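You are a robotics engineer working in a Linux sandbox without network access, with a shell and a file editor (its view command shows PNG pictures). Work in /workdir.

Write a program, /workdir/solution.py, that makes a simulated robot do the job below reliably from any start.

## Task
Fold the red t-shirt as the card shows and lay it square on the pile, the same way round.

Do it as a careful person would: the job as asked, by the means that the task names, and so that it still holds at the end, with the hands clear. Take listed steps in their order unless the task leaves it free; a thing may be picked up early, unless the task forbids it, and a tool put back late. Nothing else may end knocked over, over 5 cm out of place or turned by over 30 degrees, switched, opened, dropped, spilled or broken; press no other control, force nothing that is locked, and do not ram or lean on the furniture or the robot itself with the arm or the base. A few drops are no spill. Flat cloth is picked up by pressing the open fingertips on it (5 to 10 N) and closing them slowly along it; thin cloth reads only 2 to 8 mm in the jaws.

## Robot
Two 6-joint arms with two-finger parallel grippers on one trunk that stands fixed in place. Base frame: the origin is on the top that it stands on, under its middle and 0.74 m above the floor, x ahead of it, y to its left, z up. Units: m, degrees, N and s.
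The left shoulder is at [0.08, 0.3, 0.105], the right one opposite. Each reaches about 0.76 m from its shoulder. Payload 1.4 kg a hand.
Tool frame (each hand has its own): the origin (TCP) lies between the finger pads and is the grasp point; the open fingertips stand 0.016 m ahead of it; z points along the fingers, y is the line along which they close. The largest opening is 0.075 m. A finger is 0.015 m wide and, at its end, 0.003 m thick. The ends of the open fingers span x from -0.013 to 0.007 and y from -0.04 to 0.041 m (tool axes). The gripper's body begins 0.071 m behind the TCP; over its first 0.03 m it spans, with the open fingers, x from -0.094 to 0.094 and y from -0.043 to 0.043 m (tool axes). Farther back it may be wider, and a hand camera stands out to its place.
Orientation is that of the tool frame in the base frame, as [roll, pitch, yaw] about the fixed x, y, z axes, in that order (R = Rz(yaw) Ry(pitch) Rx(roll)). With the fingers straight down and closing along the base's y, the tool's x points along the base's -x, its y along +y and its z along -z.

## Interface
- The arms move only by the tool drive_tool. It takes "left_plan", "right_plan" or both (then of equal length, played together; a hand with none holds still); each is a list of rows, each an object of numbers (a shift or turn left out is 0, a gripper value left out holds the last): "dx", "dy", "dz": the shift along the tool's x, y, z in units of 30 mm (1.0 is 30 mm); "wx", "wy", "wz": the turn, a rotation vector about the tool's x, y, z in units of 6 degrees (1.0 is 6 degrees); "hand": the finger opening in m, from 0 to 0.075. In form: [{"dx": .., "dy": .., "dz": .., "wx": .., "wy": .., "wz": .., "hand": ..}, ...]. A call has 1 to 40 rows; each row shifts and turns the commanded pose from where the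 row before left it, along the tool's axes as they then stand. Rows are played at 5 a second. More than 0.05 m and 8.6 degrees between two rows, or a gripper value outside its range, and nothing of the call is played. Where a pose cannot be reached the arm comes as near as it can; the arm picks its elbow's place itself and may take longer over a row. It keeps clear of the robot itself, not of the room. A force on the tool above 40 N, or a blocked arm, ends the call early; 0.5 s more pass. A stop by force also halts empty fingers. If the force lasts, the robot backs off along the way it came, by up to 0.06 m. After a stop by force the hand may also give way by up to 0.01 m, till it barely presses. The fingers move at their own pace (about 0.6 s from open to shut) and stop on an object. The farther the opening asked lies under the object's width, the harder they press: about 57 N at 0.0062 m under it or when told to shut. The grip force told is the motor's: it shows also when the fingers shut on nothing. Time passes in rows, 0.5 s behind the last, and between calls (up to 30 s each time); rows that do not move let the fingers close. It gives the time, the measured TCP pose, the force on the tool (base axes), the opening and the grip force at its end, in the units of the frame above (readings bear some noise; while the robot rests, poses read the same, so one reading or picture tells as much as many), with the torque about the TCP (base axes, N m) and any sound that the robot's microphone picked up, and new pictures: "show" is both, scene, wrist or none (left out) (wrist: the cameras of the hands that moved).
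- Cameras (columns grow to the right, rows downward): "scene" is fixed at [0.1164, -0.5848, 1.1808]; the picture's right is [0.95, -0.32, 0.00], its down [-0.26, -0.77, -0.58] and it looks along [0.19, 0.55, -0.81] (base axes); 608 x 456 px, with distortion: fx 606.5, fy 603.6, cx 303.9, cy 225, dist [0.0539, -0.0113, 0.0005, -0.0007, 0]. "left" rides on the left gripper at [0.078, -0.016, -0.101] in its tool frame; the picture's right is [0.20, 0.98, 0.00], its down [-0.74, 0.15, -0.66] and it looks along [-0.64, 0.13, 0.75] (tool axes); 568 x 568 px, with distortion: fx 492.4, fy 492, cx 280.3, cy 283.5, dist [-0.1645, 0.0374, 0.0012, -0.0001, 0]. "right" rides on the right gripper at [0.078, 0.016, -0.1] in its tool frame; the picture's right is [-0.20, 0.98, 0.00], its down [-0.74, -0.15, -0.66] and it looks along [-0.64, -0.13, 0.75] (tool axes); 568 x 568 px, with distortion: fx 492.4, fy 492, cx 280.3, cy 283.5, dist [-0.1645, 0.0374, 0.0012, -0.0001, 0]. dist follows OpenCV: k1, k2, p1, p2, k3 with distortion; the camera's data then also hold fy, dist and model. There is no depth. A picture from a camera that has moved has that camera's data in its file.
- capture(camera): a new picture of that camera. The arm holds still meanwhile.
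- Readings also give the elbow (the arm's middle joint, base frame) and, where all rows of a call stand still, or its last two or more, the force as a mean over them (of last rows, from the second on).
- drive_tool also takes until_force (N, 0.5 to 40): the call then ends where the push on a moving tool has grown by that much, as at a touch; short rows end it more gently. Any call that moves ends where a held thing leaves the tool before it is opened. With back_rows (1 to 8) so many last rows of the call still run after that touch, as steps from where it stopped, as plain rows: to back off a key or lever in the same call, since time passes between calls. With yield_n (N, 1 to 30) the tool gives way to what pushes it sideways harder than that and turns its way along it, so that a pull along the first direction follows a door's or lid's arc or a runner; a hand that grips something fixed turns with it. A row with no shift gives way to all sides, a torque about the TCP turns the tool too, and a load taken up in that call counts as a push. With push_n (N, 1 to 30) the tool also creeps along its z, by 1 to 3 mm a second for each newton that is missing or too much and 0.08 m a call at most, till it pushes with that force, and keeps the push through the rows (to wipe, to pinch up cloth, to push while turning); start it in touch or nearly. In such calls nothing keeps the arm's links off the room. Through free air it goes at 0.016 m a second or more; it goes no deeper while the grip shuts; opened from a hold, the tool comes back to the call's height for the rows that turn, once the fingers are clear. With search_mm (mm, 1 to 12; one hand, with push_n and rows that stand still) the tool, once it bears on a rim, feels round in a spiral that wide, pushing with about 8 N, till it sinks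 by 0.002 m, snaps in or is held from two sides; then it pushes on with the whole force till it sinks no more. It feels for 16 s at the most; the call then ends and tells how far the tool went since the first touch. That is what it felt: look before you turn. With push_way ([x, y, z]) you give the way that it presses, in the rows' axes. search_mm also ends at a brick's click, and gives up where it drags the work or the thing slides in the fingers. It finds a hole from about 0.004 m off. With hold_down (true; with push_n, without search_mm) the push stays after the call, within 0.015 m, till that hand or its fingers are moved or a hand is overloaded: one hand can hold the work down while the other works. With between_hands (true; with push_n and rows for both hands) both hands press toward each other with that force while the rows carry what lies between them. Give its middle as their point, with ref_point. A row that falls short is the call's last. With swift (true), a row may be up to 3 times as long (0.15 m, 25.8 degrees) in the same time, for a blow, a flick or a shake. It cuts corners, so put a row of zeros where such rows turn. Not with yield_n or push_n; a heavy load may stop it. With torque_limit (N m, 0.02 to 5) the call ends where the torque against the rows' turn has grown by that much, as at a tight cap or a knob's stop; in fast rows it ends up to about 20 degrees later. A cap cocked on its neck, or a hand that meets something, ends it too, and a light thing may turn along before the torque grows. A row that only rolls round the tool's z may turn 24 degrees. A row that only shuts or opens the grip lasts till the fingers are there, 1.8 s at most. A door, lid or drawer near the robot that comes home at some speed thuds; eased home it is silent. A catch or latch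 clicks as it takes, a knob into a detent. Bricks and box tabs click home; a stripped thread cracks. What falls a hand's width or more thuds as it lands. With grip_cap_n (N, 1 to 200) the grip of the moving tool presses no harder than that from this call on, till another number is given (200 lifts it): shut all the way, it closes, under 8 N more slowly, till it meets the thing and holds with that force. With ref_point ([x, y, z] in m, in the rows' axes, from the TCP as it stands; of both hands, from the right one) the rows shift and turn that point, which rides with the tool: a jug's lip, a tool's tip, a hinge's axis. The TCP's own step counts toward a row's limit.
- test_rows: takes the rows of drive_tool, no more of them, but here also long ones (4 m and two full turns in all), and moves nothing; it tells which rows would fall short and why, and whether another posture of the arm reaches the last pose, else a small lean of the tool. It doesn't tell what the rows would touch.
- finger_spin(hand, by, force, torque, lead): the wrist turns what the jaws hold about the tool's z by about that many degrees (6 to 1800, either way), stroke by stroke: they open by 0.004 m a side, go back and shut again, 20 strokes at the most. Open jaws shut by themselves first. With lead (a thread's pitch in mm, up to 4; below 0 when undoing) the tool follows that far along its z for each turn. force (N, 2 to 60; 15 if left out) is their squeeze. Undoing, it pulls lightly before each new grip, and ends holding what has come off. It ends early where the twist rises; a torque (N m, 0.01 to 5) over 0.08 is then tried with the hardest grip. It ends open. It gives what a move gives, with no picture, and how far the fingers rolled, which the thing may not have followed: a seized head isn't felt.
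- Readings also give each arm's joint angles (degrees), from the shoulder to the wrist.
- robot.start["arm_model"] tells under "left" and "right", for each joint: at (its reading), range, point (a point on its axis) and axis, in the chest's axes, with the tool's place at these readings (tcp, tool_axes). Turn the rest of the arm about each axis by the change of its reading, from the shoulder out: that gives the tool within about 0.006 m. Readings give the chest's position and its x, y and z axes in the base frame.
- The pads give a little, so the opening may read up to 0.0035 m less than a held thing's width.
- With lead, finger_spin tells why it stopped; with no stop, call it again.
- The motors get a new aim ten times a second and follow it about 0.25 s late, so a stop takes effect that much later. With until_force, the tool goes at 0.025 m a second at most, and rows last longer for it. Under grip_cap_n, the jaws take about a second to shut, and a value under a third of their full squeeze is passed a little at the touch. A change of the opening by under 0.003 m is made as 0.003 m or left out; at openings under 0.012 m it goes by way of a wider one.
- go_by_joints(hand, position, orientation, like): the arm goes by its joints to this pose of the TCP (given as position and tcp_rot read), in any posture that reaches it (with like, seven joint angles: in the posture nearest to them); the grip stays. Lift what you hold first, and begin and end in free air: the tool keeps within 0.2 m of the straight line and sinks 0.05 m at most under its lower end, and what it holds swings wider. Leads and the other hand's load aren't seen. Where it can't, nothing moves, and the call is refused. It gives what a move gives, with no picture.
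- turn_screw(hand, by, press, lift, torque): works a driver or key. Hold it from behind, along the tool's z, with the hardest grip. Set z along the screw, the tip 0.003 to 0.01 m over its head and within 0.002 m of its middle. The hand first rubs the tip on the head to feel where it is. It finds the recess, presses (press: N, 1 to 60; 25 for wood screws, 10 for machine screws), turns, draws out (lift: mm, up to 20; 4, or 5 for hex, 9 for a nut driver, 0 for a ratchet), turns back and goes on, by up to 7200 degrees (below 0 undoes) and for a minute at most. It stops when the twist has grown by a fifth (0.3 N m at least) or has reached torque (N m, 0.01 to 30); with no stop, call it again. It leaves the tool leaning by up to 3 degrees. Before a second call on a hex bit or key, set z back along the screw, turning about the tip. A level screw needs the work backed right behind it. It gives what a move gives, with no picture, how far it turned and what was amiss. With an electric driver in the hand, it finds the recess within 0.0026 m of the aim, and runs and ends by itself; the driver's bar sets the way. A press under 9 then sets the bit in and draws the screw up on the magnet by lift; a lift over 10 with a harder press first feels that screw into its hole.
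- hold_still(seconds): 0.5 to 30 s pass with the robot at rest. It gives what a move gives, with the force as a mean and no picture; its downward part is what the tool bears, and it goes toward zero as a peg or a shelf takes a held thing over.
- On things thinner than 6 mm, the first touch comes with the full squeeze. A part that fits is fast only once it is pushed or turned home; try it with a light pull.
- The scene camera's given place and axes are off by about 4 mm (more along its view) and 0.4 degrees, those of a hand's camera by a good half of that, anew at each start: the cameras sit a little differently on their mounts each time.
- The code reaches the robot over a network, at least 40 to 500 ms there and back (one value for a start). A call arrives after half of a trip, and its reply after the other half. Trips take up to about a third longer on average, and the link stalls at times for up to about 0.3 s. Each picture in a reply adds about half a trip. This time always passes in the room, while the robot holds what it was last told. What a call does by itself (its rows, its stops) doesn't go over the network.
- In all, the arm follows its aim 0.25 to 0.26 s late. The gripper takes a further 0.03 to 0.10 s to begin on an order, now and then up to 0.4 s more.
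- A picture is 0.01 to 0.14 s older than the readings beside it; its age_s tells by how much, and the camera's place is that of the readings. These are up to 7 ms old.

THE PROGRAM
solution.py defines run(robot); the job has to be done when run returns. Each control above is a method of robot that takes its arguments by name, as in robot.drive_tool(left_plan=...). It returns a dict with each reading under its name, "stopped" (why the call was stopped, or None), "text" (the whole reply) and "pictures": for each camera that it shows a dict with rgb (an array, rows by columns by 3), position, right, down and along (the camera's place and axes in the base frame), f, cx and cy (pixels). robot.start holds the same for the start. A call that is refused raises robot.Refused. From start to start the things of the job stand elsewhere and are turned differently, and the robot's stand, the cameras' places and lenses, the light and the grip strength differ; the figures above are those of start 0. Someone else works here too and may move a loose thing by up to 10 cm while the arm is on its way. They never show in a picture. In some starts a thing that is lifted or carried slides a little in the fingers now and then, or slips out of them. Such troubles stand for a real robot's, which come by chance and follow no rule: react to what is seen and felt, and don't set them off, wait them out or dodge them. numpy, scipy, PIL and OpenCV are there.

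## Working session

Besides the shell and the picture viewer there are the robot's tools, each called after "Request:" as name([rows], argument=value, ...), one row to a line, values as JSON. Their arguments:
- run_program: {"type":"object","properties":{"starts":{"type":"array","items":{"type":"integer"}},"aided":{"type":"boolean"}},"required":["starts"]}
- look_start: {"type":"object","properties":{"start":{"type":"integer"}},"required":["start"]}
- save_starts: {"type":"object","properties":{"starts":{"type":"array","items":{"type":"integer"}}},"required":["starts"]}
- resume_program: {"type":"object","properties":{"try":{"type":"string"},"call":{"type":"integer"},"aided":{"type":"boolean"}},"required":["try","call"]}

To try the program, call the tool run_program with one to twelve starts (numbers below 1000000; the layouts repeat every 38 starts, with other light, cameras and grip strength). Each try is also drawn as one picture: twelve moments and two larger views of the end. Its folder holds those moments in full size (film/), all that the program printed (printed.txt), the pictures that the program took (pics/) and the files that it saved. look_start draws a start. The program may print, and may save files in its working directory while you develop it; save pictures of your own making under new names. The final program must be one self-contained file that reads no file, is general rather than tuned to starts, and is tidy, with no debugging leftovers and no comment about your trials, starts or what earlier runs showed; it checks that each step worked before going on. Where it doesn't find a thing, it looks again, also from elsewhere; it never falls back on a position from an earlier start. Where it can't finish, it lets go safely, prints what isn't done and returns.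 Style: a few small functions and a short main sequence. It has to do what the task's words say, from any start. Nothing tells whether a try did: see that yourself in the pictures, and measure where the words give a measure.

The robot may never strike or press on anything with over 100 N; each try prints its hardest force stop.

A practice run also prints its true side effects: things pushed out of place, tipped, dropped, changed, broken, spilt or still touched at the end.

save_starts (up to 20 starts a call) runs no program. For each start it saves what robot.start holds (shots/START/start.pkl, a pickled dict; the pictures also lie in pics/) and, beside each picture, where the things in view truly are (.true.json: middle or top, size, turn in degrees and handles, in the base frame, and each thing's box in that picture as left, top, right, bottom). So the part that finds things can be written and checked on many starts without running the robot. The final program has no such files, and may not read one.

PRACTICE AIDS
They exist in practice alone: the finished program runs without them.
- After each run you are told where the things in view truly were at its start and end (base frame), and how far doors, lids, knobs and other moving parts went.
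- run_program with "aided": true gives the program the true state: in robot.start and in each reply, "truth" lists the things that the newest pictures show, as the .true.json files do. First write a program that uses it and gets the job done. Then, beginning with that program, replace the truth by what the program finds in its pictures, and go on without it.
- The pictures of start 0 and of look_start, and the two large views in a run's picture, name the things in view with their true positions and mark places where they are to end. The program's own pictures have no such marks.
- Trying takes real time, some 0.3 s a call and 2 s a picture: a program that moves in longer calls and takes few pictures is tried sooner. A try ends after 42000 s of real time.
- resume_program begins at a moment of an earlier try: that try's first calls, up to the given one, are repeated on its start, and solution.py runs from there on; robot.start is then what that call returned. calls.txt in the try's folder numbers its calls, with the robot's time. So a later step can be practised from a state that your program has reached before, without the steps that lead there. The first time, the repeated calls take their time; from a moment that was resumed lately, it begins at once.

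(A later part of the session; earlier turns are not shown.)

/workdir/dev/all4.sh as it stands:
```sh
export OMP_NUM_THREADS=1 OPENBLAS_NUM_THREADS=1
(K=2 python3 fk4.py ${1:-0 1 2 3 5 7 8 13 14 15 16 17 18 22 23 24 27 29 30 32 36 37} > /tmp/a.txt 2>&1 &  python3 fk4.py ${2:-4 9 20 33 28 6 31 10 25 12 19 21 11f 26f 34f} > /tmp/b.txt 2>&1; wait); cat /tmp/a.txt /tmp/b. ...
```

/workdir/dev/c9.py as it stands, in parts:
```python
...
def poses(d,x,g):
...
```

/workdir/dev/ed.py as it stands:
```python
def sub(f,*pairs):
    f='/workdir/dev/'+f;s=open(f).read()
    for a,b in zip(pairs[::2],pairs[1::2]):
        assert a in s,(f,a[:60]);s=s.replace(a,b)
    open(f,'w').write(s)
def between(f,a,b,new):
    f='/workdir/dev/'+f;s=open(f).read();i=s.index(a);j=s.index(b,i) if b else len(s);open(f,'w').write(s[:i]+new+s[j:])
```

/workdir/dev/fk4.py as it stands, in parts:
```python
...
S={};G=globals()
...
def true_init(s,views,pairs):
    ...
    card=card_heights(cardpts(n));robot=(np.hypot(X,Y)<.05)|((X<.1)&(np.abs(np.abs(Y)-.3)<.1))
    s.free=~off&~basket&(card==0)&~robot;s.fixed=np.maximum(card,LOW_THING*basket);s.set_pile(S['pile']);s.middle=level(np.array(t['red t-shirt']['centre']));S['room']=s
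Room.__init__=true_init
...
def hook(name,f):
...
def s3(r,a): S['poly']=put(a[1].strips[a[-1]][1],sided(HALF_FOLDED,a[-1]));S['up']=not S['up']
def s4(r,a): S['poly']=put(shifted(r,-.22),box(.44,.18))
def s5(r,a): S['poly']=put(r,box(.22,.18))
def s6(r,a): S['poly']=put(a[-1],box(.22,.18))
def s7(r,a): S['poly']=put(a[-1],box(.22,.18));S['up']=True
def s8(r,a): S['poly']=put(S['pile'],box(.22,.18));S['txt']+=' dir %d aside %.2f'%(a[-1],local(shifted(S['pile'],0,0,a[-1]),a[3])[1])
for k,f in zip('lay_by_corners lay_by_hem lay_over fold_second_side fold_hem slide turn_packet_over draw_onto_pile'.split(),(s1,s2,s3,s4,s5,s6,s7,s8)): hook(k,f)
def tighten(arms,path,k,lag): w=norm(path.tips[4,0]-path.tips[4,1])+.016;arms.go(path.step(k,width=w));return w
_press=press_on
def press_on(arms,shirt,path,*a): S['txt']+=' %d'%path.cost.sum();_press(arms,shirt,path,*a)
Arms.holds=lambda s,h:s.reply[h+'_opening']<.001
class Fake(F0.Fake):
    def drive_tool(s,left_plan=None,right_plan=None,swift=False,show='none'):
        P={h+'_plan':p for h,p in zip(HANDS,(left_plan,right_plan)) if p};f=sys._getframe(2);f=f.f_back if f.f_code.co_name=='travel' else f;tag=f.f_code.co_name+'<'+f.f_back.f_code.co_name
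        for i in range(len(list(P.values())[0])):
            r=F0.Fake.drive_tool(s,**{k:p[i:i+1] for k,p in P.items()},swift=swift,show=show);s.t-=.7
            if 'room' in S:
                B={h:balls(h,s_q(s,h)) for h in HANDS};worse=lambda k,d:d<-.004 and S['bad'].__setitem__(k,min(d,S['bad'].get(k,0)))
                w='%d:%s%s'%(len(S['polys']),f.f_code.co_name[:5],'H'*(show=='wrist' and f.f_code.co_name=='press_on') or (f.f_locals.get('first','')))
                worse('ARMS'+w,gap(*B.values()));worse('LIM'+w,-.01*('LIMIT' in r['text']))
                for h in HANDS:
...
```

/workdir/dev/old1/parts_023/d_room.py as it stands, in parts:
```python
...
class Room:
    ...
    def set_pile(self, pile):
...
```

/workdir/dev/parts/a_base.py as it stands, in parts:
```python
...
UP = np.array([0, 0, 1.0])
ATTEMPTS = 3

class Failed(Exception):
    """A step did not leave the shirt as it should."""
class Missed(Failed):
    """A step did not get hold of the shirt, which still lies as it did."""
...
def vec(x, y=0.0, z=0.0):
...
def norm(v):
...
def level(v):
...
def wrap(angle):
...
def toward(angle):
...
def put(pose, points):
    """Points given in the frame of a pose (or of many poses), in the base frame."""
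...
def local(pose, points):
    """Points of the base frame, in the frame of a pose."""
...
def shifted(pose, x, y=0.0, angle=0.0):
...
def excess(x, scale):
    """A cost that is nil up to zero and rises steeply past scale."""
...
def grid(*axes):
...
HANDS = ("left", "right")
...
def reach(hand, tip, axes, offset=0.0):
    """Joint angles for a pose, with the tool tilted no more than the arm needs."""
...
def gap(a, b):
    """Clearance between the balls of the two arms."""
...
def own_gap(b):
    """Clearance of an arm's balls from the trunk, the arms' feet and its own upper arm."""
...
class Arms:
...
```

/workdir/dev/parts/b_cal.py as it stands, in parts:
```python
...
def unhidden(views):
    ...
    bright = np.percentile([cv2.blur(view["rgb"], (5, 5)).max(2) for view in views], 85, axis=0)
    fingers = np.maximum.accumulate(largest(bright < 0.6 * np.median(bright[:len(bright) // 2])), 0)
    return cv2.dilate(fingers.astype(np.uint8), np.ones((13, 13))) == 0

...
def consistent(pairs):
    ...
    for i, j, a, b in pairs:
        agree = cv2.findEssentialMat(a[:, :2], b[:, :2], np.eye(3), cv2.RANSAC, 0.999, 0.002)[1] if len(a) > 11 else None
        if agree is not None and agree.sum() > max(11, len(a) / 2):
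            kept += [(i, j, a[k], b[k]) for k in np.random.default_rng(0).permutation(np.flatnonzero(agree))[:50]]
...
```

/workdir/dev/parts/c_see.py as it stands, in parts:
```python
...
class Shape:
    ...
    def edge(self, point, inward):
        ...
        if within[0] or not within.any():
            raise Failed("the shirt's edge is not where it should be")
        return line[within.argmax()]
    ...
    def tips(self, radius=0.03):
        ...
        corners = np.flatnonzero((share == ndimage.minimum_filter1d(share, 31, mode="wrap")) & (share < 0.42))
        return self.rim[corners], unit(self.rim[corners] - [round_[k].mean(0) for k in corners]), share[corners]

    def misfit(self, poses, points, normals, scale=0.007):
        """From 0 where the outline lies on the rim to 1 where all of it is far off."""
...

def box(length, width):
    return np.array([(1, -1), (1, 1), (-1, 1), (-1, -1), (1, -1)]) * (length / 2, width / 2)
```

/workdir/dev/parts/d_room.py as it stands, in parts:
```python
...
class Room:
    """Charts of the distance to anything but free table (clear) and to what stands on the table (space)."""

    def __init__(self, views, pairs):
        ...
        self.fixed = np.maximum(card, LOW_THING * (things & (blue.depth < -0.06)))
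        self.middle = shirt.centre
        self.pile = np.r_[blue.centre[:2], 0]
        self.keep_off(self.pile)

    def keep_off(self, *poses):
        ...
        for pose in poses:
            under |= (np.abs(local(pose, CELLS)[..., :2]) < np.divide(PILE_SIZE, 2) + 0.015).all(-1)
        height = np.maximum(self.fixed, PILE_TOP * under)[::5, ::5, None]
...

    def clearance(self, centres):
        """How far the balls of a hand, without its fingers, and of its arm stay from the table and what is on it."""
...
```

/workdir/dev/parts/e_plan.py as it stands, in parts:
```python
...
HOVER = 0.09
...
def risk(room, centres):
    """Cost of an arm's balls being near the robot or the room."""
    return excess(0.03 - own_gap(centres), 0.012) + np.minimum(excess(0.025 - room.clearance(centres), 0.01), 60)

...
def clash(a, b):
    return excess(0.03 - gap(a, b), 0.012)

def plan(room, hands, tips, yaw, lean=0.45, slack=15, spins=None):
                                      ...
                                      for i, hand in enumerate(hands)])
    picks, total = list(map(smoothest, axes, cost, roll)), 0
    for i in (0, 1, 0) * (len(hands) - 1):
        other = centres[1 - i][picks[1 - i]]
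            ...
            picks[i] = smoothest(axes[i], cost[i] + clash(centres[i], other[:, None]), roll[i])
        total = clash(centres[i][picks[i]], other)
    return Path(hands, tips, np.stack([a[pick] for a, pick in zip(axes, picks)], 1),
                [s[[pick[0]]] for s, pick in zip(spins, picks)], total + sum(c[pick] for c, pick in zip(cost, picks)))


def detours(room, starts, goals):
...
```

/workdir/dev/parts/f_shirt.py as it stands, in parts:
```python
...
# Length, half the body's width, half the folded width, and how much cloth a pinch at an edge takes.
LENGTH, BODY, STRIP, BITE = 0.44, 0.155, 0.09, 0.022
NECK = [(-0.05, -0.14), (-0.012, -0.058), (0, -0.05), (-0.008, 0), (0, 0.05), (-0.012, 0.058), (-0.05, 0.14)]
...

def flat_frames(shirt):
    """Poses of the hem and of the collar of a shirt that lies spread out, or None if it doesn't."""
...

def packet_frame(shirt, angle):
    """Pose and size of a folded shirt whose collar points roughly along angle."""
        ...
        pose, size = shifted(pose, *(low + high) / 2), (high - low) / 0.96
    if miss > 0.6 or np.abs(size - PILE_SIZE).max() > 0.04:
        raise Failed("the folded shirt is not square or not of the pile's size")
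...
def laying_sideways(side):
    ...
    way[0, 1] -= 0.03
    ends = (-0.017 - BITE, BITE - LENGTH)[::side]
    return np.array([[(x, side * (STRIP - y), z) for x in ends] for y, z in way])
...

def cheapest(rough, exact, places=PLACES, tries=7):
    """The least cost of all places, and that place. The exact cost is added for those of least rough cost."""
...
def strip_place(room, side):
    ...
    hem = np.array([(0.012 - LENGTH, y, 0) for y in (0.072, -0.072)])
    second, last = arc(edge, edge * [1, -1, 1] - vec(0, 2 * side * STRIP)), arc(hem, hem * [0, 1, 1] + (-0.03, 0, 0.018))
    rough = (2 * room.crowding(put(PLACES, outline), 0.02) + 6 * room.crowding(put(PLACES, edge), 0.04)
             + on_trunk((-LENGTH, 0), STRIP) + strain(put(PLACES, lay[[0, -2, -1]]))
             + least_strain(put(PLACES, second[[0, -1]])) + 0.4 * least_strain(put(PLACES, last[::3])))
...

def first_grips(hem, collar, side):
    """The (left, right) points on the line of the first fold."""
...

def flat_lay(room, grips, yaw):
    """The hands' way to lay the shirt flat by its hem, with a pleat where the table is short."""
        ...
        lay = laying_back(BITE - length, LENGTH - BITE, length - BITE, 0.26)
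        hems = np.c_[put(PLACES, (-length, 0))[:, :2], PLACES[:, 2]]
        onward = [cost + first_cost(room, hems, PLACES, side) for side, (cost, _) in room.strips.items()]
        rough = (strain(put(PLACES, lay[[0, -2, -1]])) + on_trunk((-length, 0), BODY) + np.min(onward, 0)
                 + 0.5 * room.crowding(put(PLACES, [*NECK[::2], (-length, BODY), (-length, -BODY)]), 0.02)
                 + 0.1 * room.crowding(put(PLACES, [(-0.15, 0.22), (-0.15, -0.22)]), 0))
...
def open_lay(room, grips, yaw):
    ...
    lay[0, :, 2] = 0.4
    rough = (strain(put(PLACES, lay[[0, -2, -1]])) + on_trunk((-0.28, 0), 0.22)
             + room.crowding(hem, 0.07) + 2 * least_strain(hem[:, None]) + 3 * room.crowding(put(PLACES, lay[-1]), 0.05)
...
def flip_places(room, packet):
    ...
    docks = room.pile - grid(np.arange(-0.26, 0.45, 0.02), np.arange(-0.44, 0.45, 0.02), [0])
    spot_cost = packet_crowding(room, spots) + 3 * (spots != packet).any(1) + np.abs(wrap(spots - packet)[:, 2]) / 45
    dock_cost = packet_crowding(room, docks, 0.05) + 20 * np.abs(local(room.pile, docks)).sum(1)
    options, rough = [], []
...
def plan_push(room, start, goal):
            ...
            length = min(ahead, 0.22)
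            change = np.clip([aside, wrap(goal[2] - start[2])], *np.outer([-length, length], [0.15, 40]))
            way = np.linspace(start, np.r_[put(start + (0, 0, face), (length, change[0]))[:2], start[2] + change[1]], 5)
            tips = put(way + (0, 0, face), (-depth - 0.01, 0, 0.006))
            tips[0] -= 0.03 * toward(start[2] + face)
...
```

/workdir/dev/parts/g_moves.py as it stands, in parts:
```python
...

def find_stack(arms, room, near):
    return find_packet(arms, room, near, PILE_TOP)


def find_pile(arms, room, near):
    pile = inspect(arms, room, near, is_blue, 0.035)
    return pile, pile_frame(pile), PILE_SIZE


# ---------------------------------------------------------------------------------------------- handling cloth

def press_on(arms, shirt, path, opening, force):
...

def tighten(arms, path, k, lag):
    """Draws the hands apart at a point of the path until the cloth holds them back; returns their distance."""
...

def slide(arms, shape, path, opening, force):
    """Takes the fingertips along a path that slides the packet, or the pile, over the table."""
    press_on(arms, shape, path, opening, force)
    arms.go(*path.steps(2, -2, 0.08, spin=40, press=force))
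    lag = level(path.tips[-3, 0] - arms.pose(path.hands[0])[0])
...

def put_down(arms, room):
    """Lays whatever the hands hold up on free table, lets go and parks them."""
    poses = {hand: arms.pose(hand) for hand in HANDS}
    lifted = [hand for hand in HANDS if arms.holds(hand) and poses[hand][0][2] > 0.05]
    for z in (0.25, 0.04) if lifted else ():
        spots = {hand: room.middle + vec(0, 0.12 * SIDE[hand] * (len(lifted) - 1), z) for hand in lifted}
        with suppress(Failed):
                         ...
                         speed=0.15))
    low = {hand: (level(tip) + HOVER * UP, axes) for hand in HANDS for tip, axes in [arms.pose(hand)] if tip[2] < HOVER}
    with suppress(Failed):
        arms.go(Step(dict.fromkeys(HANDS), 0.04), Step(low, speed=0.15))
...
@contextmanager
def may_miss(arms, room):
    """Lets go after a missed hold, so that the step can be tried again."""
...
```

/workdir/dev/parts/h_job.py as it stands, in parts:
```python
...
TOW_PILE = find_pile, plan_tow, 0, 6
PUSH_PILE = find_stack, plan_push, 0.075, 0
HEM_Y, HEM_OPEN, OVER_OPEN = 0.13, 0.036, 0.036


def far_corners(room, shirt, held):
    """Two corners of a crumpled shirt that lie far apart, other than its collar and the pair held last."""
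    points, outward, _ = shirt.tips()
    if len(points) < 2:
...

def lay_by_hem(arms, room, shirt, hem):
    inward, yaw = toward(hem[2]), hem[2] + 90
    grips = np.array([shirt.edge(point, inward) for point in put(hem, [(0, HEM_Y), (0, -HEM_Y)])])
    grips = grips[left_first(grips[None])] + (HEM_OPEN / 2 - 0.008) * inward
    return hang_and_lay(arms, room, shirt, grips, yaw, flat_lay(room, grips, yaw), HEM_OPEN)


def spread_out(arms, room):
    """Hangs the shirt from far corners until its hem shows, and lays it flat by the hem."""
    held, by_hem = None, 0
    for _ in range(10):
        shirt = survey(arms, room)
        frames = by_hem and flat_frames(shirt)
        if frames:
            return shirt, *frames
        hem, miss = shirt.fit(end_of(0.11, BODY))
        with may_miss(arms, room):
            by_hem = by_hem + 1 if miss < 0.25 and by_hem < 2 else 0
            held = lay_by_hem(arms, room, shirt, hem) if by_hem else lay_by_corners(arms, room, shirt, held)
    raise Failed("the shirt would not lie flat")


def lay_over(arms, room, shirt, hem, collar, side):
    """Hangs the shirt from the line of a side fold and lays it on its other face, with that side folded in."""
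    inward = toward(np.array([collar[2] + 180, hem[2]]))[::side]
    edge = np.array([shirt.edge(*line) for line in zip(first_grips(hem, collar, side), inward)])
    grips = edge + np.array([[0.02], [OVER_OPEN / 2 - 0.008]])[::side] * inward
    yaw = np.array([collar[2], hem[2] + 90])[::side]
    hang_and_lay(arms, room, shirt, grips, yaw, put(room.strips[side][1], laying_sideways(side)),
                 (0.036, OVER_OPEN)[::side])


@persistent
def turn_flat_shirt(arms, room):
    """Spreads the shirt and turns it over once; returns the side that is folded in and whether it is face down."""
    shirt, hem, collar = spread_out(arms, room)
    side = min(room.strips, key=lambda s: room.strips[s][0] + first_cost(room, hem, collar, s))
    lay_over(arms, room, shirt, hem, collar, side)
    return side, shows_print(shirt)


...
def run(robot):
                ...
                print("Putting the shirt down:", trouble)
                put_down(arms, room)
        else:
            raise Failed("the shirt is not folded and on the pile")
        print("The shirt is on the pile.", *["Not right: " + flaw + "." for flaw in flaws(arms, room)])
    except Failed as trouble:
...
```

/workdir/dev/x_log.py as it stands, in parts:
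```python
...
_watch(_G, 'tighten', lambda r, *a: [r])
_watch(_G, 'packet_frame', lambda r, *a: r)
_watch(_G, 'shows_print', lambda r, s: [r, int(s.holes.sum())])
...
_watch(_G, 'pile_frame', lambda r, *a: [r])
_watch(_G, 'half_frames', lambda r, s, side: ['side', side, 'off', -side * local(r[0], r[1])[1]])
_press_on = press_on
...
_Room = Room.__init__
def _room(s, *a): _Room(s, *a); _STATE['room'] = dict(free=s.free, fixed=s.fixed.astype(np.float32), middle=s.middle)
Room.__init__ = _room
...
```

View /workdir/tmp/t.png

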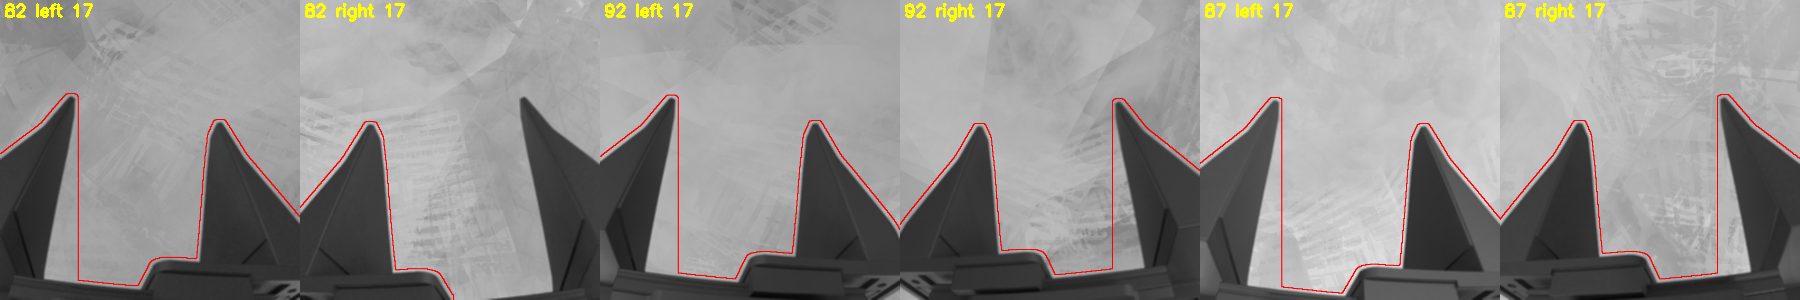

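```bash
cd /workdir/dev; python - <<'E'
from ed import *
sub('parts/a_base.py','ATTEMPTS = 3','ATTEMPTS = 6')
sub('parts/b_cal.py','''    fingers = np.maximum.accumulate(largest(bright < 0.6 * np.median(bright[:len(bright) // 2])), 0)
''','''    bright[-1] = 0
    fingers = np.maximum.accumulate(largest(bright < 0.6 * np.median(bright[:len(bright) // 2])), 0)
''','''        agree = cv2.findEssentialMat(a[:, :2], b[:, :2], np.eye(3), cv2.RANSAC, 0.999, 0.002)[1] if len(a) > 11 else None
''','''        if len(a) < 12:
            continue
        agree = cv2.findEssentialMat(a[:, :2], b[:, :2], np.eye(3), cv2.RANSAC, 0.999, 0.002)[1]
''')
sub('parts/c_see.py','''raise Failed("the shirt's edge is not''','''raise Missed("the shirt's edge is not''',
'''[round_[k].mean(0) for k in corners]), share[corners]''','''[round_[k].mean(0) for k in corners])''',
'''    def misfit(self''','''    def border(self, pose, side, xs):
        """How far the rim lies from a pose's x axis, on one side of it, at each of xs."""
        return np.array([side * self.extreme(pose, (0, side), x=(x - 0.008, x + 0.008))[1] for x in xs])

    def misfit(self''')
sub('parts/d_room.py','''        self.middle = shirt.centre
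''','''        self.from_card = -depth_in(card > 0) if card.any() else np.ones(x.shape)
''','''    """Charts of the distance to anything but free table (clear) and to what stands on the table (space)."""
''','''    """Charts of the distance to anything but free table (clear), to the card, and to what stands there (space).

    pile is the pile's pose as last known; home is where it belongs, once it has been slid away from there.
    """
''','''        self.pile = np.r_[blue.centre[:2], 0]
''','''        self.pile, self.home = np.r_[blue.centre[:2], 0], None
''','''    def clearance(self''','''    def brushing(self, points):
        """Cost of a hand, or of the cloth that hangs from it, passing over or near the card."""
        return np.minimum(excess(0.085 - at(self.from_card, points), 0.03), 60)

    def open_spot(self):
        """The roomiest place on the table that lies well within reach."""
        spots = grid(np.arange(0.2, 0.42, 0.01), np.arange(-0.2, 0.2, 0.01), [0])
        return spots[at(self.clear, spots).argmax()]

    def clearance(self''')
sub('parts/e_plan.py','''    return excess(0.03 - own_gap(centres), 0.012) + np.minimum(excess(0.025 - room.clearance(centres), 0.01), 60)''',
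'''    return excess(0.035 - own_gap(centres), 0.012) + np.minimum(excess(0.04 - room.clearance(centres), 0.014), 80)''',
'''    return excess(0.03 - gap(a, b), 0.012)''','''    return excess(0.035 - gap(a, b), 0.012)''',
'''    picks, total = list(map(smoothest, axes, cost, roll)), 0
''','''    picks, meeting = list(map(smoothest, axes, cost, roll)), 0
''','''        total = clash(centres[i][picks[i]], other)
''','''        meeting = clash(centres[i][picks[i]], other)
    total = meeting + room.brushing(tips).sum(1) + sum(c[pick] for c, pick in zip(cost, picks))
''','''total + sum(c[pick] for c, pick in zip(cost, picks)))

''','''total)

''')
sub('parts/f_shirt.py','''LENGTH, BODY, STRIP, BITE = 0.44, 0.155, 0.09, 0.022''','''LENGTH, BODY, STRIP, BITE = 0.44, 0.155, 0.095, 0.022
# The width of the flap that a side fold makes at the hem, and how far above the hem that fold is pinched.
FLAP, HEM_GRIP = 0.068, 0.05''',
'''    ends = (-0.017 - BITE, BITE - LENGTH)[::side]''','''    ends = (-0.017 - BITE, HEM_GRIP - LENGTH)[::side]''',
'''    second, last = arc(edge, edge * [1, -1, 1] - vec(0, 2 * side * STRIP)), arc(hem, hem * [0, 1, 1] + (-0.03, 0, 0.018))
''','''    second = arc(edge, edge * [1, -1, 1] - vec(0, 2 * side * STRIP))
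    last = arc(hem, hem * [0, 1, 1] + (-0.03, 0, 0.018))
''','''on_trunk((-LENGTH, 0), STRIP) + strain(put(PLACES, lay[[0, -2, -1]]))''','''on_trunk((-LENGTH, 0), STRIP) + lay_cost(room, lay)''',
'''        rough = (strain(put(PLACES, lay[[0, -2, -1]])) + on_trunk((-length, 0), BODY)''','''        rough = (lay_cost(room, lay) + on_trunk((-length, 0), BODY)''',
'''    rough = (strain(put(PLACES, lay[[0, -2, -1]])) + on_trunk((-0.28, 0), 0.22)''','''    rough = (lay_cost(room, lay) + on_trunk((-0.28, 0), 0.22)''',
'''def cheapest(''','''def lay_cost(room, lay):
    """For all places, the rough cost of the hands' way while they lay the shirt down."""
    return strain(put(PLACES, lay[[0, -2, -1]])) + room.brushing(put(PLACES, lay[1:])).sum((1, 2))


def cheapest(''',
'''(0.15, 40]''' if 0 else '''[0.15, 40]''','''[0.15, 90]''',
'''+ 0.5 * room.crowding(put(PLACES, [*NECK[::2], (-length, BODY), (-length, -BODY)]), 0.02)''','''+ 0.5 * room.crowding(put(PLACES, [*NECK[::2], (-length, BODY), (-length, -BODY)]), 0.035)''',
'''hems = np.c_[put(PLACES, (-length, 0))[:, :2], PLACES[:, 2]]
        onward = [cost + first_cost(room, hems, PLACES, side) for''','''onward = [cost + first_cost(room, put(PLACES, fold_line(-length, side))) for''')
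between('parts/f_shirt.py','def flat_frames','def packet_frame','''def flat_frame(shirt):
    """The pose of a shirt that lies spread out and where its hem ends, or None if it doesn't."""
    hem, miss = shirt.fit(end_of(0.19, BODY))
    length = shirt.extreme(hem, (1, 0), y=(-0.08, 0.08))[0]
    return (shifted(hem, length), -length) if miss < 0.42 and 0.31 < length < 0.47 else None


def half_frame(shirt, side):
    """A half-folded shirt's pose, going by its folded edge, and how far its collar lies toward the open side."""
    pose, miss = shirt.fit(sided(HALF_FOLDED, side))
    if miss > 0.55:
        raise Failed("the first side is not folded in straight")
    pose = shirt.fit(sided([(-0.04, STRIP), (-LENGTH, STRIP), (-LENGTH, 0)], side), pose, (0.02, 0.02, 5))[0]
    top = shirt.extreme(pose, (1, 0), y=(-0.08, 0.08))[0]
    collar = shirt.fit(sided(NECK[:-1], side), shifted(pose, top), (0.012, 0.035, 12))[0]
    return pose, -0.7 * side * local(pose, collar)[1]


def is_even(shirt, pose, side):
    """Whether the open side of a half-folded shirt runs straight, at about its due distance from the fold."""
    xs = np.linspace(0.03 - LENGTH, -0.22, 7)
    border = shirt.border(pose, -side, xs)
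    line = np.polyval(np.polyfit(xs, border, 1), xs)
    return np.abs(border - line).max() < 0.009 and BODY - 0.042 < line.min() and line.max() < BODY + 0.022


''')
between('parts/f_shirt.py','def first_grips','def flat_lay','''def fold_line(hem, side, border=BODY, middle=0.0):
    """The (left, right) ends of the fold that takes in a shirt's right side (side 1) or its left."""
    return np.array([(-0.03, -side * (middle + STRIP)), (hem, -side * (border - FLAP))])[::side]


def first_cost(room, ends):
    return 2 * strain(ends[..., None, :, :]) + room.crowding(ends, 0.06) + room.brushing(ends).sum(-1)


''')
sub('parts/f_shirt.py','''            way = np.linspace(start, np.r_[put(start + (0, 0, face), (length, change[0]))[:2], start[2] + change[1]], 5)
''','''            way = np.linspace(start, shifted(start + (0, 0, face), length, *change) - (0, 0, face), 5)
''' if 0 else '''            end = np.r_[put(start + (0, 0, face), (length, change[0]))[:2], start[2] + change[1]]
            way = np.linspace(start, end, 5)
''')
sub('parts/g_moves.py','''        spots = {hand: room.middle + vec''','''        spots = {hand: arms.room.open_spot() + vec''','def put_down(arms, room):','def put_down(arms):','def may_miss(arms, room):','def may_miss(arms):','        put_down(arms, room)','        put_down(arms)','with may_miss(arms, room):','with may_miss(arms):',
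'''def slide(arms, shape, path, opening, force):
    """Takes the fingertips along a path that slides the packet, or the pile, over the table."""
    press_on(arms, shape, path, opening, force)
''','''def slide(arms, path, force):
    """Takes the fingertips, which touch the packet or the pile, along a path that slides it over the table."""
''','''    low = {hand: (level(tip) + HOVER * UP, axes) for hand in HANDS for tip, axes in [arms.pose(hand)] if tip[2] < HOVER}
''','''    poses = {hand: arms.pose(hand) for hand in HANDS}
    low = {hand: (level(tip) + HOVER * UP, axes) for hand, (tip, axes) in poses.items() if tip[2] < HOVER}
''','''def find_stack(arms, room, near):
    return find_packet(arms, room, near, PILE_TOP)
''','''def find_stack(arms, room, near):
    """The shirt on the pile, which has to cover the pile and show its front."""
    shirt, pose, size = find_packet(arms, room, near, PILE_TOP)
    blue, other = votes(shirt.views, is_blue, PILE_TOP - 0.005)
    bare = np.abs(local(pose, CELLS[(blue > 1.5) & (other < 0.5)])[:, :2]) - size / 2
    if (bare.max(1) > 0.02).sum() * CELL ** 2 > 0.0001:
        raise Failed("the shirt does not lie square on the pile")
    if not shows_print(shirt):
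        raise Failed("the shirt's front is not on top")
    return shirt, pose, size
''')
between('parts/h_job.py','HEM_Y, HEM_OPEN','\n\ndef far_corners','')
sub('parts/h_job.py','points, outward, _ = shirt.tips()','points, outward = shirt.tips()')
between('parts/h_job.py','def lay_by_hem',None,'''def lay_by_hem(arms, room, shirt, hem):
    inward, yaw = toward(hem[2]), hem[2] + 90
    grips = np.array([shirt.edge(point, inward) + 0.012 * inward for point in put(hem, [(0, 0.133), (0, -0.133)])])
    grips = grips[left_first(grips[None])]
    return hang_and_lay(arms, room, shirt, grips, yaw, flat_lay(room, grips, yaw), opening=0.04)


def spread_out(arms, room):
    """Hangs the shirt from far corners until its hem shows, and lays it flat by the hem."""
    held, by_hem = None, 0
    for _ in range(10):
        shirt = survey(arms, room)
        frame = by_hem and flat_frame(shirt)
        if frame:
            return shirt, *frame
        hem, miss = shirt.fit(end_of(0.11, BODY))
        with may_miss(arms):
            by_hem = by_hem + 1 if miss < 0.25 and by_hem < 2 else 0
            held = lay_by_hem(arms, room, shirt, hem) if by_hem else lay_by_corners(arms, room, shirt, held)
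    raise Failed("the shirt would not lie flat")


def lay_over(arms, room, shirt, pose, line, side):
    """Hangs the shirt from the line of a side fold and lays it on its other face, with that side folded in."""
    inward = toward(pose[2] + np.array([180, 0]))[::side]
    edge = np.array([shirt.edge(point, way) for point, way in zip(put(pose, line), inward)])
    grips = edge + np.array([[0.02], [HEM_GRIP]])[::side] * inward
    lay = put(room.strips[side][1], laying_sideways(side))
    hang_and_lay(arms, room, shirt, grips, pose[2], lay, opening=(0.036, 0.045)[::side])


@persistent
def turn_flat_shirt(arms, room):
    """Spreads the shirt and turns it over once; returns the side that is folded in and whether it is face down."""
    shirt, pose, hem = spread_out(arms, room)
    side = min(room.strips, key=lambda s: room.strips[s][0] + first_cost(room, put(pose, fold_line(hem, s))))
    lay_over(arms, room, shirt, pose, fold_line(hem, side), side)
    return side, shows_print(shirt)


def fold_sides(arms, room, side, face_down):
    """Turns the shirt over till it is face down with one side folded in well, then folds in the other side."""
    for _ in range(5):
        shirt = survey(arms, room)
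        pose, middle = half_frame(shirt, side)
        face_down = face_down and not shows_print(shirt)
        with may_miss(arms):
            if face_down and abs(middle) < 0.02 and is_even(shirt, pose, side):
                return fold_second_side(arms, room, shirt, pose, side, np.clip(middle, 0, 0.008))
            border = shirt.border(pose, -side, [HEM_GRIP - LENGTH])[0]
            lay_over(arms, room, shirt, pose, fold_line(-LENGTH, side, border, middle), side)
            face_down = not face_down
    raise Failed("the first side would not fold in evenly")


def fold_second_side(arms, room, shirt, pose, side, wider):
    """Folds the hem's corner and the sleeve over; returns the pose of the strip."""
    hem = shirt.extreme(pose, (-1, -side), x=(-1, -0.3)) + vec(0.018)
    cuff = shirt.extreme(pose, (0.3, -side), x=(-0.25, 1)) + vec(-0.018, side * 0.01)
    fold = np.array([vec(0, -side * y) for y in (min(STRIP, -side * hem[1] - 0.058), STRIP + wider)])

    def land(points):
        return put(pose, local(pose, points) * [1, -1, 1] + 2 * fold + 0.008 * UP)

    fold_over(arms, room, shirt, put(pose, [hem, cuff]), toward(pose[2] + 90 * side), land, 0.1, 0.9)
    return shifted(pose, 0, -side * wider / 2)


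@persistent
def fold_hem(arms, room, near):
    """Folds the hem up to the collar; returns the pose of the packet."""
    shirt = survey(arms, room, 0.006)
    xs = np.linspace(0.03 - LENGTH, -0.05, 10)
    left, right = shirt.border(near, 1, xs), shirt.border(near, -1, xs)
    slope, offset = np.polyfit(xs, (left - right) / 2, 1)
    strip = shifted(near, 0, offset, np.degrees(slope))
    if np.abs(local(strip, shirt.rim)[:, 1]).max() > STRIP + 0.022 or (left + right).min() < 2 * STRIP - 0.05:
        raise Failed("the sides are not folded in straight")
    corners = np.array([shirt.extreme(strip, (-1, side)) - vec(0, 0.02 * side) for side in (1, -1)])
    top = shirt.extreme(strip, (1, 0))[0]
    land = put(strip, (corners - corners.mean(0)) * [0, 1, 0] + vec(top - 0.018 - BITE, 0, 0.02))
    fold_over(arms, room, shirt, put(strip, corners), toward(strip[2]), lambda _: land, 0.13, 0.45)
    return shifted(strip, top - PILE_SIZE[0] / 2)


def bring(arms, room, means, near, goal, within):
    """Slides a thing until it lies within (distance, angle) of the goal; returns its pose."""
    look, plan_way, opening, force = means
    for _ in range(7):
        shape, near, _ = look(arms, room, near)
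        if look is not find_packet:
            room.pile = near
        if norm(near[:2] - goal[:2]) < within[0] and abs(wrap(near[2] - goal[2])) < within[1]:
            return near
        with may_miss(arms):
            path, end = plan_way(room, near, goal)
            press_on(arms, shape, path, opening, force)
            if look is not find_packet:
                room.home, room.pile = near if room.home is None else room.home, end
            slide(arms, path, force)
            near = end
    raise Failed("a folded shirt would not slide into place")


def push_pile_home(arms, room, look):
    if room.home is not None:
        room.keep_off()
        bring(arms, room, (look, plan_push, 0.075, 0), room.pile, room.home, (0.02, 22))
        room.home = None
    room.keep_off(room.pile)


@persistent
def turn_over(arms, room, near):
    """Lifts the packet by its fold and lays it on the pile, on its other face."""
    room.pile = find_pile(arms, room, room.pile)[1]
    room.keep_off(room.pile)
    shirt, pose, size = find_packet(arms, room, near)
    inward, fold = toward(pose[2]), put(pose, [(-size[0] / 2, y) for y in (FLIP_GRIP, -FLIP_GRIP)])
    edge = np.array([shirt.edge(point, inward) for point in fold])
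    lift = edge + (FLIP_LIFT[..., :1] + PILE_SIZE[0] / 2) * inward + FLIP_LIFT[..., 2:] * UP
    path = plan_flip(room, lift, put(room.pile, FLIP_LAY))
    pinch(arms, shirt, path, 0.05, 8)
    for first, last, speed in ((2, 7, 0.12), (7, 9, 0.1), (9, -2, 0.1)):
        carry(arms, path, first, last, speed)
    let_go(arms, path, 0.025)


def pat_smooth(arms, room):
    """Pats the shirt on the pile down where it stands up."""
    shirt, pose, _ = find_stack(arms, room, room.pile)
    cells = put(pose, np.stack(np.meshgrid(np.arange(-0.12, 0.12, 0.001), np.arange(-0.1, 0.1, 0.001)), -1))
    heights, sure = relief(shirt.views, cells, PILE_TOP + np.arange(0, 0.06, 0.002))
    heights = cv2.GaussianBlur((heights - PILE_TOP) * (sure > 0.2) * (shirt.inside(cells) > 0.012), (0, 0), 3)
    for _ in range(4):
        if heights.max() < 0.031:
            return
        bump = cells.reshape(-1, 3)[heights.argmax()]
        heights[norm(cells - bump) < 0.04] = 0
        path = plan_either(room, bump + (PILE_TOP + np.array([[0.012], [0.013]])) * UP, np.full(2, pose[2] + 90), 0, 0)
        with may_miss(arms):
            press_on(arms, shirt, path, 0.03, 0)
            arms.go(path.step(0, speed=0.15))
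            arms.park()


def stack(arms, room, packet):
    """Draws the pile within reach of both hands, turns the packet over onto it and pushes it back to its place."""
    room.pile = find_pile(arms, room, room.pile)[1]
    spot, dock = flip_places(room, packet)
    spot = bring(arms, room, SLIDE_PACKET, packet, spot, (0.02, 10))
    room.keep_off(spot)
    bring(arms, room, TOW_PILE, room.pile, dock, (0.035, 180))
    turn_over(arms, room, spot)
    pat_smooth(arms, room)
    push_pile_home(arms, room, find_stack)
    size = find_stack(arms, room, room.pile)[2]
    if np.abs(size - PILE_SIZE).max() > 0.022:
        raise Failed("the folded shirt is not of the pile's size")


def take_off_pile(arms, room):
    """Lays the shirt on the table, if any of it lies on the pile."""
    for _ in range(4):
        room.keep_off(room.pile)
        shirt = find(arms, room, close_views(arms, room, vec(*room.pile[:2], PILE_TOP), 3), is_red, PILE_TOP)
        depth = np.minimum(shirt.depth, (np.divide(PILE_SIZE, 2) - np.abs(local(room.pile, CELLS)[..., :2])).min(-1))
        if depth.max() < 0.015:
            return
        grip, spot = CELLS[depth >= min(depth.max(), 0.05)], room.open_spot()
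        grip = level(grip[norm(grip - spot).argmin()])
        tips = np.array([grip, grip, (grip + spot) / 2, spot, spot]) + np.outer([PILE_TOP, 0.2, 0.33, 0.3, 0.04], UP)
        path = plan_either(room, tips, np.full(5, room.pile[2]), 0, 90)
        with may_miss(arms):
            pinch(arms, shirt, path, 0.045)
            carry(arms, path, 2, -2, 0.15)
            let_go(arms, path, 0.04)
    raise Failed("the shirt would not come off the pile")


def explore(arms):
    """Calibrates the arms, charts the room and chooses the places to work at."""
    arms.park()
    room = Room(*calibrate(arms))
    room.pile = find_pile(arms, room, room.pile)[1]
    room.keep_off(room.pile)
    room.strips = {side: strip_place(room, side) for side in (1, -1)}
    arms.room = room
    return room


def clear_up(arms):
    """Leaves the shirt on the table and the pile in its place."""
    if arms.room:
        take_off_pile(arms, arms.room)
        push_pile_home(arms, arms.room, find_pile)


def fold_and_stack(arms):
    clear_up(arms)
    room = explore(arms)
    side, face_down = turn_flat_shirt(arms, room)
    strip = fold_sides(arms, room, side, face_down)
    packet = fold_hem(arms, room, strip)
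    stack(arms, room, packet)


def run(robot):
    arms = Arms(robot)
    for _ in range(ATTEMPTS):
        try:
            fold_and_stack(arms)
            print("The shirt is folded and lies on the pile.")
            return
        except Failed as trouble:
            print("Letting go:", trouble)
            put_down(arms)
    print("Not done: the shirt does not lie neatly folded on the pile.")
    if arms.room and arms.room.home is not None:
        try:
            clear_up(arms)
        except Failed as trouble:
            print("Not done: the pile is not back in its place;", trouble)
            put_down(arms)
''')
sub('parts/h_job.py','PUSH_PILE = find_stack, plan_push, 0.075, 0\n','')
sub('x_log.py',"_watch(_G, 'half_frames', lambda r, s, side: ['side', side, 'off', -side * local(r[0], r[1])[1]])","""_watch(_G, 'half_frame', lambda r, s, side: ['side', side, 'off', r[1], 'even', is_even(s, r[0], side), s.border(r[0], -side, np.linspace(0.03 - LENGTH, -0.22, 7))])
_watch(_G, 'flat_frame', lambda r, s: r or [None])
_watch(_G, 'relief', lambda r, *a: [np.percentile(r[0][r[1] > .2] - PILE_TOP, [10, 50, 90, 99])])""","fixed=s.fixed.astype(np.float32), middle=s.middle","fixed=s.fixed.astype(np.float32), from_card=s.from_card, home=None")
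E
cat parts/*.py > /tmp/all.py; python -m pyflakes /tmp/all.py 2>&1 | head; awk 'length>120{print FILENAME": "FNR": "length}' parts/*.py; cat ld.py; cat fake.py | head -50
```

```text
python3.13: No module named pyflakes
parts/f_shirt.py: 189: 124
import sys,pickle,time,glob; sys.path.insert(0,'/workdir/dev')
exec(''.join(open(f).read() for f in sorted(glob.glob('/workdir/dev/parts/*.py'))))
from util import mont
import troom
def load(run):
    D=pickle.load(open(f'/workdir/runs/{run}/log.pkl','rb'));return D
def unpack(D,v):
    v={**v,'rgb':cv2.imdecode(v['rgb'],-1)}
    if 'hand' in v: v['eye'],v['axes']=camera_pose(v,D['errors'][v['hand']]);v['unhidden']=D['unhidden'][v['hand']]
    return v
def tours(D,name,k=1): return [unpack(D,v) for l in D['log'] if l['names'][0]=='tour' and name in l['names'][k:] for c,v in l['pics'].items() if c in HANDS]
def oldview(v): return {**v,'eye':np.array(v['position']),'axes':np.array([v['right'],v['down'],v['along']]).T,'unhidden':v['free']}
def photo(views,z=0.004,power=4):
    t=w=0
    for v in views:
        d=np.minimum(cv2.distanceTransform(np.pad(v['unhidden'].astype(np.uint8),1),cv2.DIST_L2,3)[1:-1,1:-1],150)/150
        k=from_above(v,d,z)[...,None]**power;t=t+from_above(v,v['rgb'],z)*k;w=w+k
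    return (t/(w+1e-9)).astype(np.uint8)
def paint(im,polys=(),dots=(),crop=(0.66,0.02,0.5,-0.34),scale=1.25,masks=()):
    im=cv2.resize(im,None,fx=scale,fy=scale,interpolation=cv2.INTER_AREA if scale<1 else cv2.INTER_LINEAR);f=lambda P:((CORNER-np.asarray(P)[...,1::-1])/CELL*scale+(scale-1)/2).round().astype(np.int32)
    cols=[(255,255,0),(0,255,255),(0,255,0),(255,0,255),(255,255,255)]
    for m,c in zip(masks,cols[::-1]): cv2.polylines(im,cv2.findContours(cv2.resize(m.astype(np.uint8),im.shape[1::-1],interpolation=0),cv2.RETR_LIST,cv2.CHAIN_APPROX_NONE)[0],True,c)
    for k,P in enumerate(polys): cv2.polylines(im,[np.ascontiguousarray(f(P))],False,cols[k%5])
    for p in dots: cv2.circle(im,tuple(map(int,f(p))),2,(0,0,255),-1)
    (c0,r0),(c1,r1)=f(np.array([[crop[0],crop[2]],[crop[1],crop[3]]]));return im[max(r0,0):r1,max(c0,0):c1]
# kinematic stand-in: python3 fake.py start
import sys,os,importlib.util; sys.path.insert(0,'/workdir/dev')
from lib import *
import lib
lib.fit=lambda V:{h:np.zeros(15) for h in HANDS}
class Refused(Exception): pass
class Fake:
    Refused=Refused
    def __init__(s,n):
        s.start=pickle.load(open(f'/workdir/shots/{n%38}/start.pkl','rb')); s.t=0
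        s.p={h:(np.array(s.start[h+'_position']),Rot.from_euler('xyz',s.start[h+'_tcp_rot'],degrees=True).as_matrix()) for h in HANDS}; s.o={h:0.075 for h in HANDS}
        s.T=list(pickle.load(open('/workdir/tmp/layouts.pkl','rb'))[n%38].values()); s.start['truth']=s.T
    def reply(s,txt='',pics=()):
        r=dict(time_s=s.t,stopped=None,text=txt,pictures={k:s.start['pictures'][k] for k in pics},truth=s.T)
        for h in HANDS:
            p,R=s.p[h];q,m=ik(h,p+R@TIP,R);g=SIDE[h];j=q*[-g,1,1,1,g,-g]+[0,0,0,0,90,0]
            r.update({h+'_joint angles':np.insert(j,2,0).tolist(),h+'_position':p.tolist(),h+'_contact_force':[0,0,0],h+'_opening':s.o[h]})
        return r
    def drive_tool(s,left_plan=None,right_plan=None,swift=False,show='none',**k):
        P={h:p for h,p in zip(HANDS,(left_plan,right_plan)) if p}; txt=set()
        for i in range(len(list(P.values())[0])):
            for h in P:
                w=P[h][i];p,R=s.p[h];d=np.array([w.get(a,0) for a in('dx','dy','dz')])*.03;a=np.array([w.get(a,0) for a in('wx','wy','wz')])*6.
                if np.linalg.norm(d)>0.05*(1+2*swift) or np.linalg.norm(a)>8.6*(1+2*swift): raise Refused(f'row {i} {h} {d} {a}')
                s.p[h]=(p+R@d,R@turn(a,1));s.o[h]=w.get('hand',s.o[h])
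            B=[]
            for h in HANDS:
                q,m=ik(h,s.p[h][0]+s.p[h][1]@TIP,s.p[h][1]);B.append(balls(h,q))
                if m<-0.5: txt.add(h+' LIMIT')
                if selfgap(B[-1])<0: txt.add(h+' SELF')
            if gap(*B)<0: txt.add('ARMS')
            s.t+=0.2
        s.t+=0.7
        return s.reply('\n'.join(txt),{'none':[],'scene':['scene'],'wrist':list(P),'both':list(P)+['scene']}[show])
if __name__=='__main__':
  for n in map(int,sys.argv[1:]):
    d=f'/tmp/fake/000_start{n}';os.makedirs(d,exist_ok=True);os.chdir(d)
    sp=importlib.util.spec_from_file_location('sol','/workdir/solution.py');m=importlib.util.module_from_spec(sp);sp.loader.exec_module(m)
    F=Fake(n);m.run(F);print('start',n,'time',F.t)
```

```bash
cd /workdir/dev; python - <<'E'
from ed import *
sub('parts/h_job.py','''def pat_smooth(arms, room):
    """Pats the shirt on the pile down where it stands up."""
    shirt, pose, _ = find_stack(arms, room, room.pile)
''','''def pat_smooth(arms, room, shirt, pose):
    """Pats the shirt on the pile down where it stands up."""
''','''    pat_smooth(arms, room)
    push_pile_home(arms, room, find_stack)
    size = find_stack(arms, room, room.pile)[2]
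    if np.abs(size - PILE_SIZE).max() > 0.022:
        raise Failed("the folded shirt is not of the pile's size")
''','''    shirt, pose, size = find_stack(arms, room, room.pile)
    if np.abs(size - PILE_SIZE).max() > 0.022 or beyond(pose, size, shirt.rim).max() > 0.016:
        raise Failed("the shirt on the pile is not neat")
    pat_smooth(arms, room, shirt, pose)
    push_pile_home(arms, room, find_stack)
''','top - 0.018 - BITE','top - 0.022 - BITE',
'''np.minimum(shirt.depth, (np.divide(PILE_SIZE, 2) - np.abs(local(room.pile, CELLS)[..., :2])).min(-1))''','''np.minimum(shirt.depth, -beyond(room.pile, PILE_SIZE, CELLS))''')
sub('parts/g_moves.py','''    bare = np.abs(local(pose, CELLS[(blue > 1.5) & (other < 0.5)])[:, :2]) - size / 2
    if (bare.max(1) > 0.02).sum() * CELL ** 2 > 0.0001:''','''    if (beyond(pose, size, CELLS[(blue > 1.5) & (other < 0.5)]) > 0.02).sum() * CELL ** 2 > 0.0001:''')
sub('parts/d_room.py','''(np.abs(local(pose, CELLS)[..., :2]) < np.divide(PILE_SIZE, 2) + 0.015).all(-1)''','''beyond(pose, PILE_SIZE, CELLS) < 0.015''')
sub('parts/c_see.py','''def box(length, width):''','''def beyond(pose, size, points):
    """How far points lie outside a rectangle; negative within it."""
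    return (np.abs(local(pose, points)[..., :2]) - np.divide(size, 2)).max(-1)


def box(length, width):''')
sub('parts/f_shirt.py','''    if miss > 0.6 or np.abs(size - PILE_SIZE).max() > 0.04:''','''    if miss > 0.6 or np.abs(size - PILE_SIZE).max() > 0.045 or beyond(pose, size, shirt.rim).max() > 0.025:''',
'''    spot_cost = packet_crowding(room, spots) + 3 * (spots != packet).any(1) + np.abs(wrap(spots - packet)[:, 2]) / 45
''','''    spot_cost = packet_crowding(room, spots) + 3 * (spots != packet).any(1) + np.abs(wrap(spots - packet)[:, 2]) / 45
''')
sub('x_log.py',"_watch(_G, 'packet_frame', lambda r, *a: r)","_watch(_G, 'packet_frame', lambda r, s, *a: [*r, 'out', beyond(*r, s.rim).max()])")
sub('fk4.py',"s.set_pile(S['pile']);s.middle=level(np.array(t['red t-shirt']['centre']));","s.from_card=-depth_in(card>0);s.pile,s.home=S['pile'],None;s.keep_off(s.pile);",
"def s4(r,a): S['poly']=put(shifted(r,-.22),box(.44,.18))","def s4(r,a): S['poly']=put(shifted(r,-.22),box(.44,.19))")
between('fk4.py','def s6(r,a)','def tighten','''def s6(r,a):
    e=S['end']
    if S['what']=='slide': S['poly']=put(e,box(.22,.18))
    else:
        S['pile']=e
        if S['what']=='push': S['poly']=put(e,box(.22,.18))
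        else: S['txt']+='T%.2f'%norm((e-S['room'].home)[:2])
def s7(r,a): S['poly']=put(S['pile'],box(.22,.18));S['up']=True;S['txt']+='F'
for k,f in zip('lay_by_corners lay_by_hem lay_over fold_second_side fold_hem slide turn_over'.split(),(s1,s2,s3,s4,s5,s6,s7)): hook(k,f)
def _pl(name):
    g=G['plan_'+name]
    def w(*a): r=g(*a);S['end']=r[1];S['what']=name;return r
    G['plan_'+name]=w;return w
SLIDE_PACKET=(find_packet,_pl('slide'),*SLIDE_PACKET[2:]);TOW_PILE=(find_pile,_pl('tow'),*TOW_PILE[2:]);_pl('push')
def pat_smooth(*a): pass
ATTEMPTS=1
''')
sub('all4.sh','The shirt is on the pile.','The shirt is folded and lies on the pile.')
E
awk 'length>120{print FILENAME": "FNR": "$0}' parts/*.py; time python fk4.py 11f 2>&1 | tail -12
```

```text
parts/f_shirt.py: 189:         onward = [cost + first_cost(room, put(PLACES, fold_line(-length, side))) for side, (cost, _) in room.strips.items()]
== 11f The shirt is folded and lies on the pile.
   t 363 calls 170 cpu 26 |  8 12 L0.41 11 1 17 0 1T0.45 29F 6 16 10
real	0m26.185s
user	0m24.637s
sys	0m1.806s
```

```bash
cd /workdir/dev; python - <<'E'
from ed import *
sub('parts/f_shirt.py','''        onward = [cost + first_cost(room, put(PLACES, fold_line(-length, side))) for side, (cost, _) in room.strips.items()]
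''','''        onward = [cost + first_cost(room, put(PLACES, fold_line(-length, side)))
                  for side, (cost, _) in room.strips.items()]
''')
E
time bash all4.sh
```

```text
Still running in the background as job /tmp/bash_jobs.1000/f6fa4d1f43b0 (pid 11315).
```

```bash
cat /tmp/bash_jobs.1000/f6fa4d1f43b0/stdout | cut -c1-200
```

```text
== 0 13 12 L0.41 20 21 1 18 0 0T0.15 9F 2 | SELFr0:go -16 | ARMS5:go -7
== 1 17 7 L0.36 16 16 1 15 0 0T0.24 18F 5 2 | SELFr0:go -16 | ROOMl8:go -6
== 2 4 13 L0.41 14 13 1 16 0 1T0.34 17F 7 9 2
== 3 Letting go: the hands cannot make the next move Not done: the shirt does not lie neatly folded on the pile.
Not done: the pile is not back in its place; the shirt would not come off the pile 9 11 L0.41 8 7 2 47 0 1T0.38 11F 2 1 301 3 3 3 3 | SELFl5:go -20 | ROOMl8:go -6
== 5 8 9 L0.37 11 12 1 32 0 0T0.19 16F 2 20 | ROOMl8:go -6
== 7 17 10 L0.41 24 25 1 33 0 4T0.23 9F 2 | SELFr0:go -9
== 8 18 10 L0.41 16 15 1 19 0 1T0.16 9F 1 | SELFr0:go -9
== 13 7 10 L0.41 9 9 1 13 0 1T0.33 18F 2 1 241 | ROOMl8:go -6 | LIM11:go -10
== 14 11 9 L0.36 22 22 1 20 0 0T0.12 10F 2
== 15 9 11 L0.41 12 12 0 18 0 1T0.17 11F 2
== 16 7 10 L0.41 11 11 0 17 0 1T0.24 10F 1 33
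== 17 8 10 L0.41 11 11 1 18 0 3T0.37 19F 7 8 4 | ROOMl8:go -6
== 18 8 11 L0.41 9 9 1 13 0 0T0.24 8F 2 2
== 22 7 10 L0.36 12 11 1 18 0 1T0.24 9F 1 3
== 23 16 10 L0.41 13 13 1 22 0 0T0.17 10F 1 | SELFr0:go -9
== 24 8 11 L0.41 8 8 1 22 0 0T0.26 9F 4 3
== 27 9 10 L0.41 11 11 0 17 0 0T0.26 8F 2 1
== 29 7 11 L0.41 11 11 1 20 0 0T0.31 14F 2 20
== 30 17 7 L0.36 24 24 1 30 0 0T0.15 8F 1 30 | SELFr0:go -16 | SELFl5:go -6
== 32 10 10 L0.41 12 12 0 17 0 1T0.33 16F 2 2 | ROOMl8:go -6
== 36 9 11 L0.41 21 21 1 19 0 0T0.17 9F 1
== 37 12 10 L0.41 13 13 0 28 0 0T0.24 8F 2 12 | SELFr0:go -15 | ROOMr5:go -9
== 4 9 9 L0.37 13 13 1 21 0 0T0.21 13F 3 21
== 9 10 18 L0.37 22 22 1 31 0 3T0.33 13F 2 1
== 20 5 13 L0.37 4 3 1 14 0 1T0.34 13F 7 2 1
== 33 9 19 L0.37 4 3 1 14 0 0T0.20 8F 2 | ROOMl0:go -25
== 28 16 13 L0.36 28 26 7 25 0 0T0.08 10F 2 13 | SELFr0:go -9 | ARMS1:go -28
== 6 11 15 L0.36 15 14 1 13 0 0T0.13 18F 1 2 | SELFl1:go -12 | ROOMl8:go -6
== 31 12 8 L0.36 16 14 1 13 0 0T0.16 17F 5 2 | ROOMl8:go -6
== 10 13 13 L0.36 9 7 2 29 0 0T0.06 8F 1 | SELFr0:go -16 | ARMS1:go -28
== 25 14 8 L0.36 14 13 1 16 0 0T0.18 14F 1 24 | SELFr0:go -16
== 12 17 9 L0.36 18 17 1 18 0 0T0.14 10F 3 3 | SELFr0:go -17
== 19 18 7 L0.36 47 49 1 32 0 0T0.18 10F 2 | ARMS5:go -14 | SELFl5:go -8
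== 21 7 12 L0.41 11 11 0 16 0 4T0.31 9F 2 3
== 11f 8 12 L0.41 11 1 17 0 1T0.45 29F 6 16 10
== 26f 8 9 L0.41 3 4 13 0 0T0.46 3F 6 2 2 | SELFl0:go -5
== 34f Letting go: the hands cannot make the next move Not done: the shirt does not lie neatly folded on the pile.
Not done: the pile is not back in its place; the shirt would not come off the pile 8 11 L0.41 4 1 15 0 0T0.39 4F 7 33 1364 81 81 81 81 | ARMS10:go -39 | SELFl10:go -40
```

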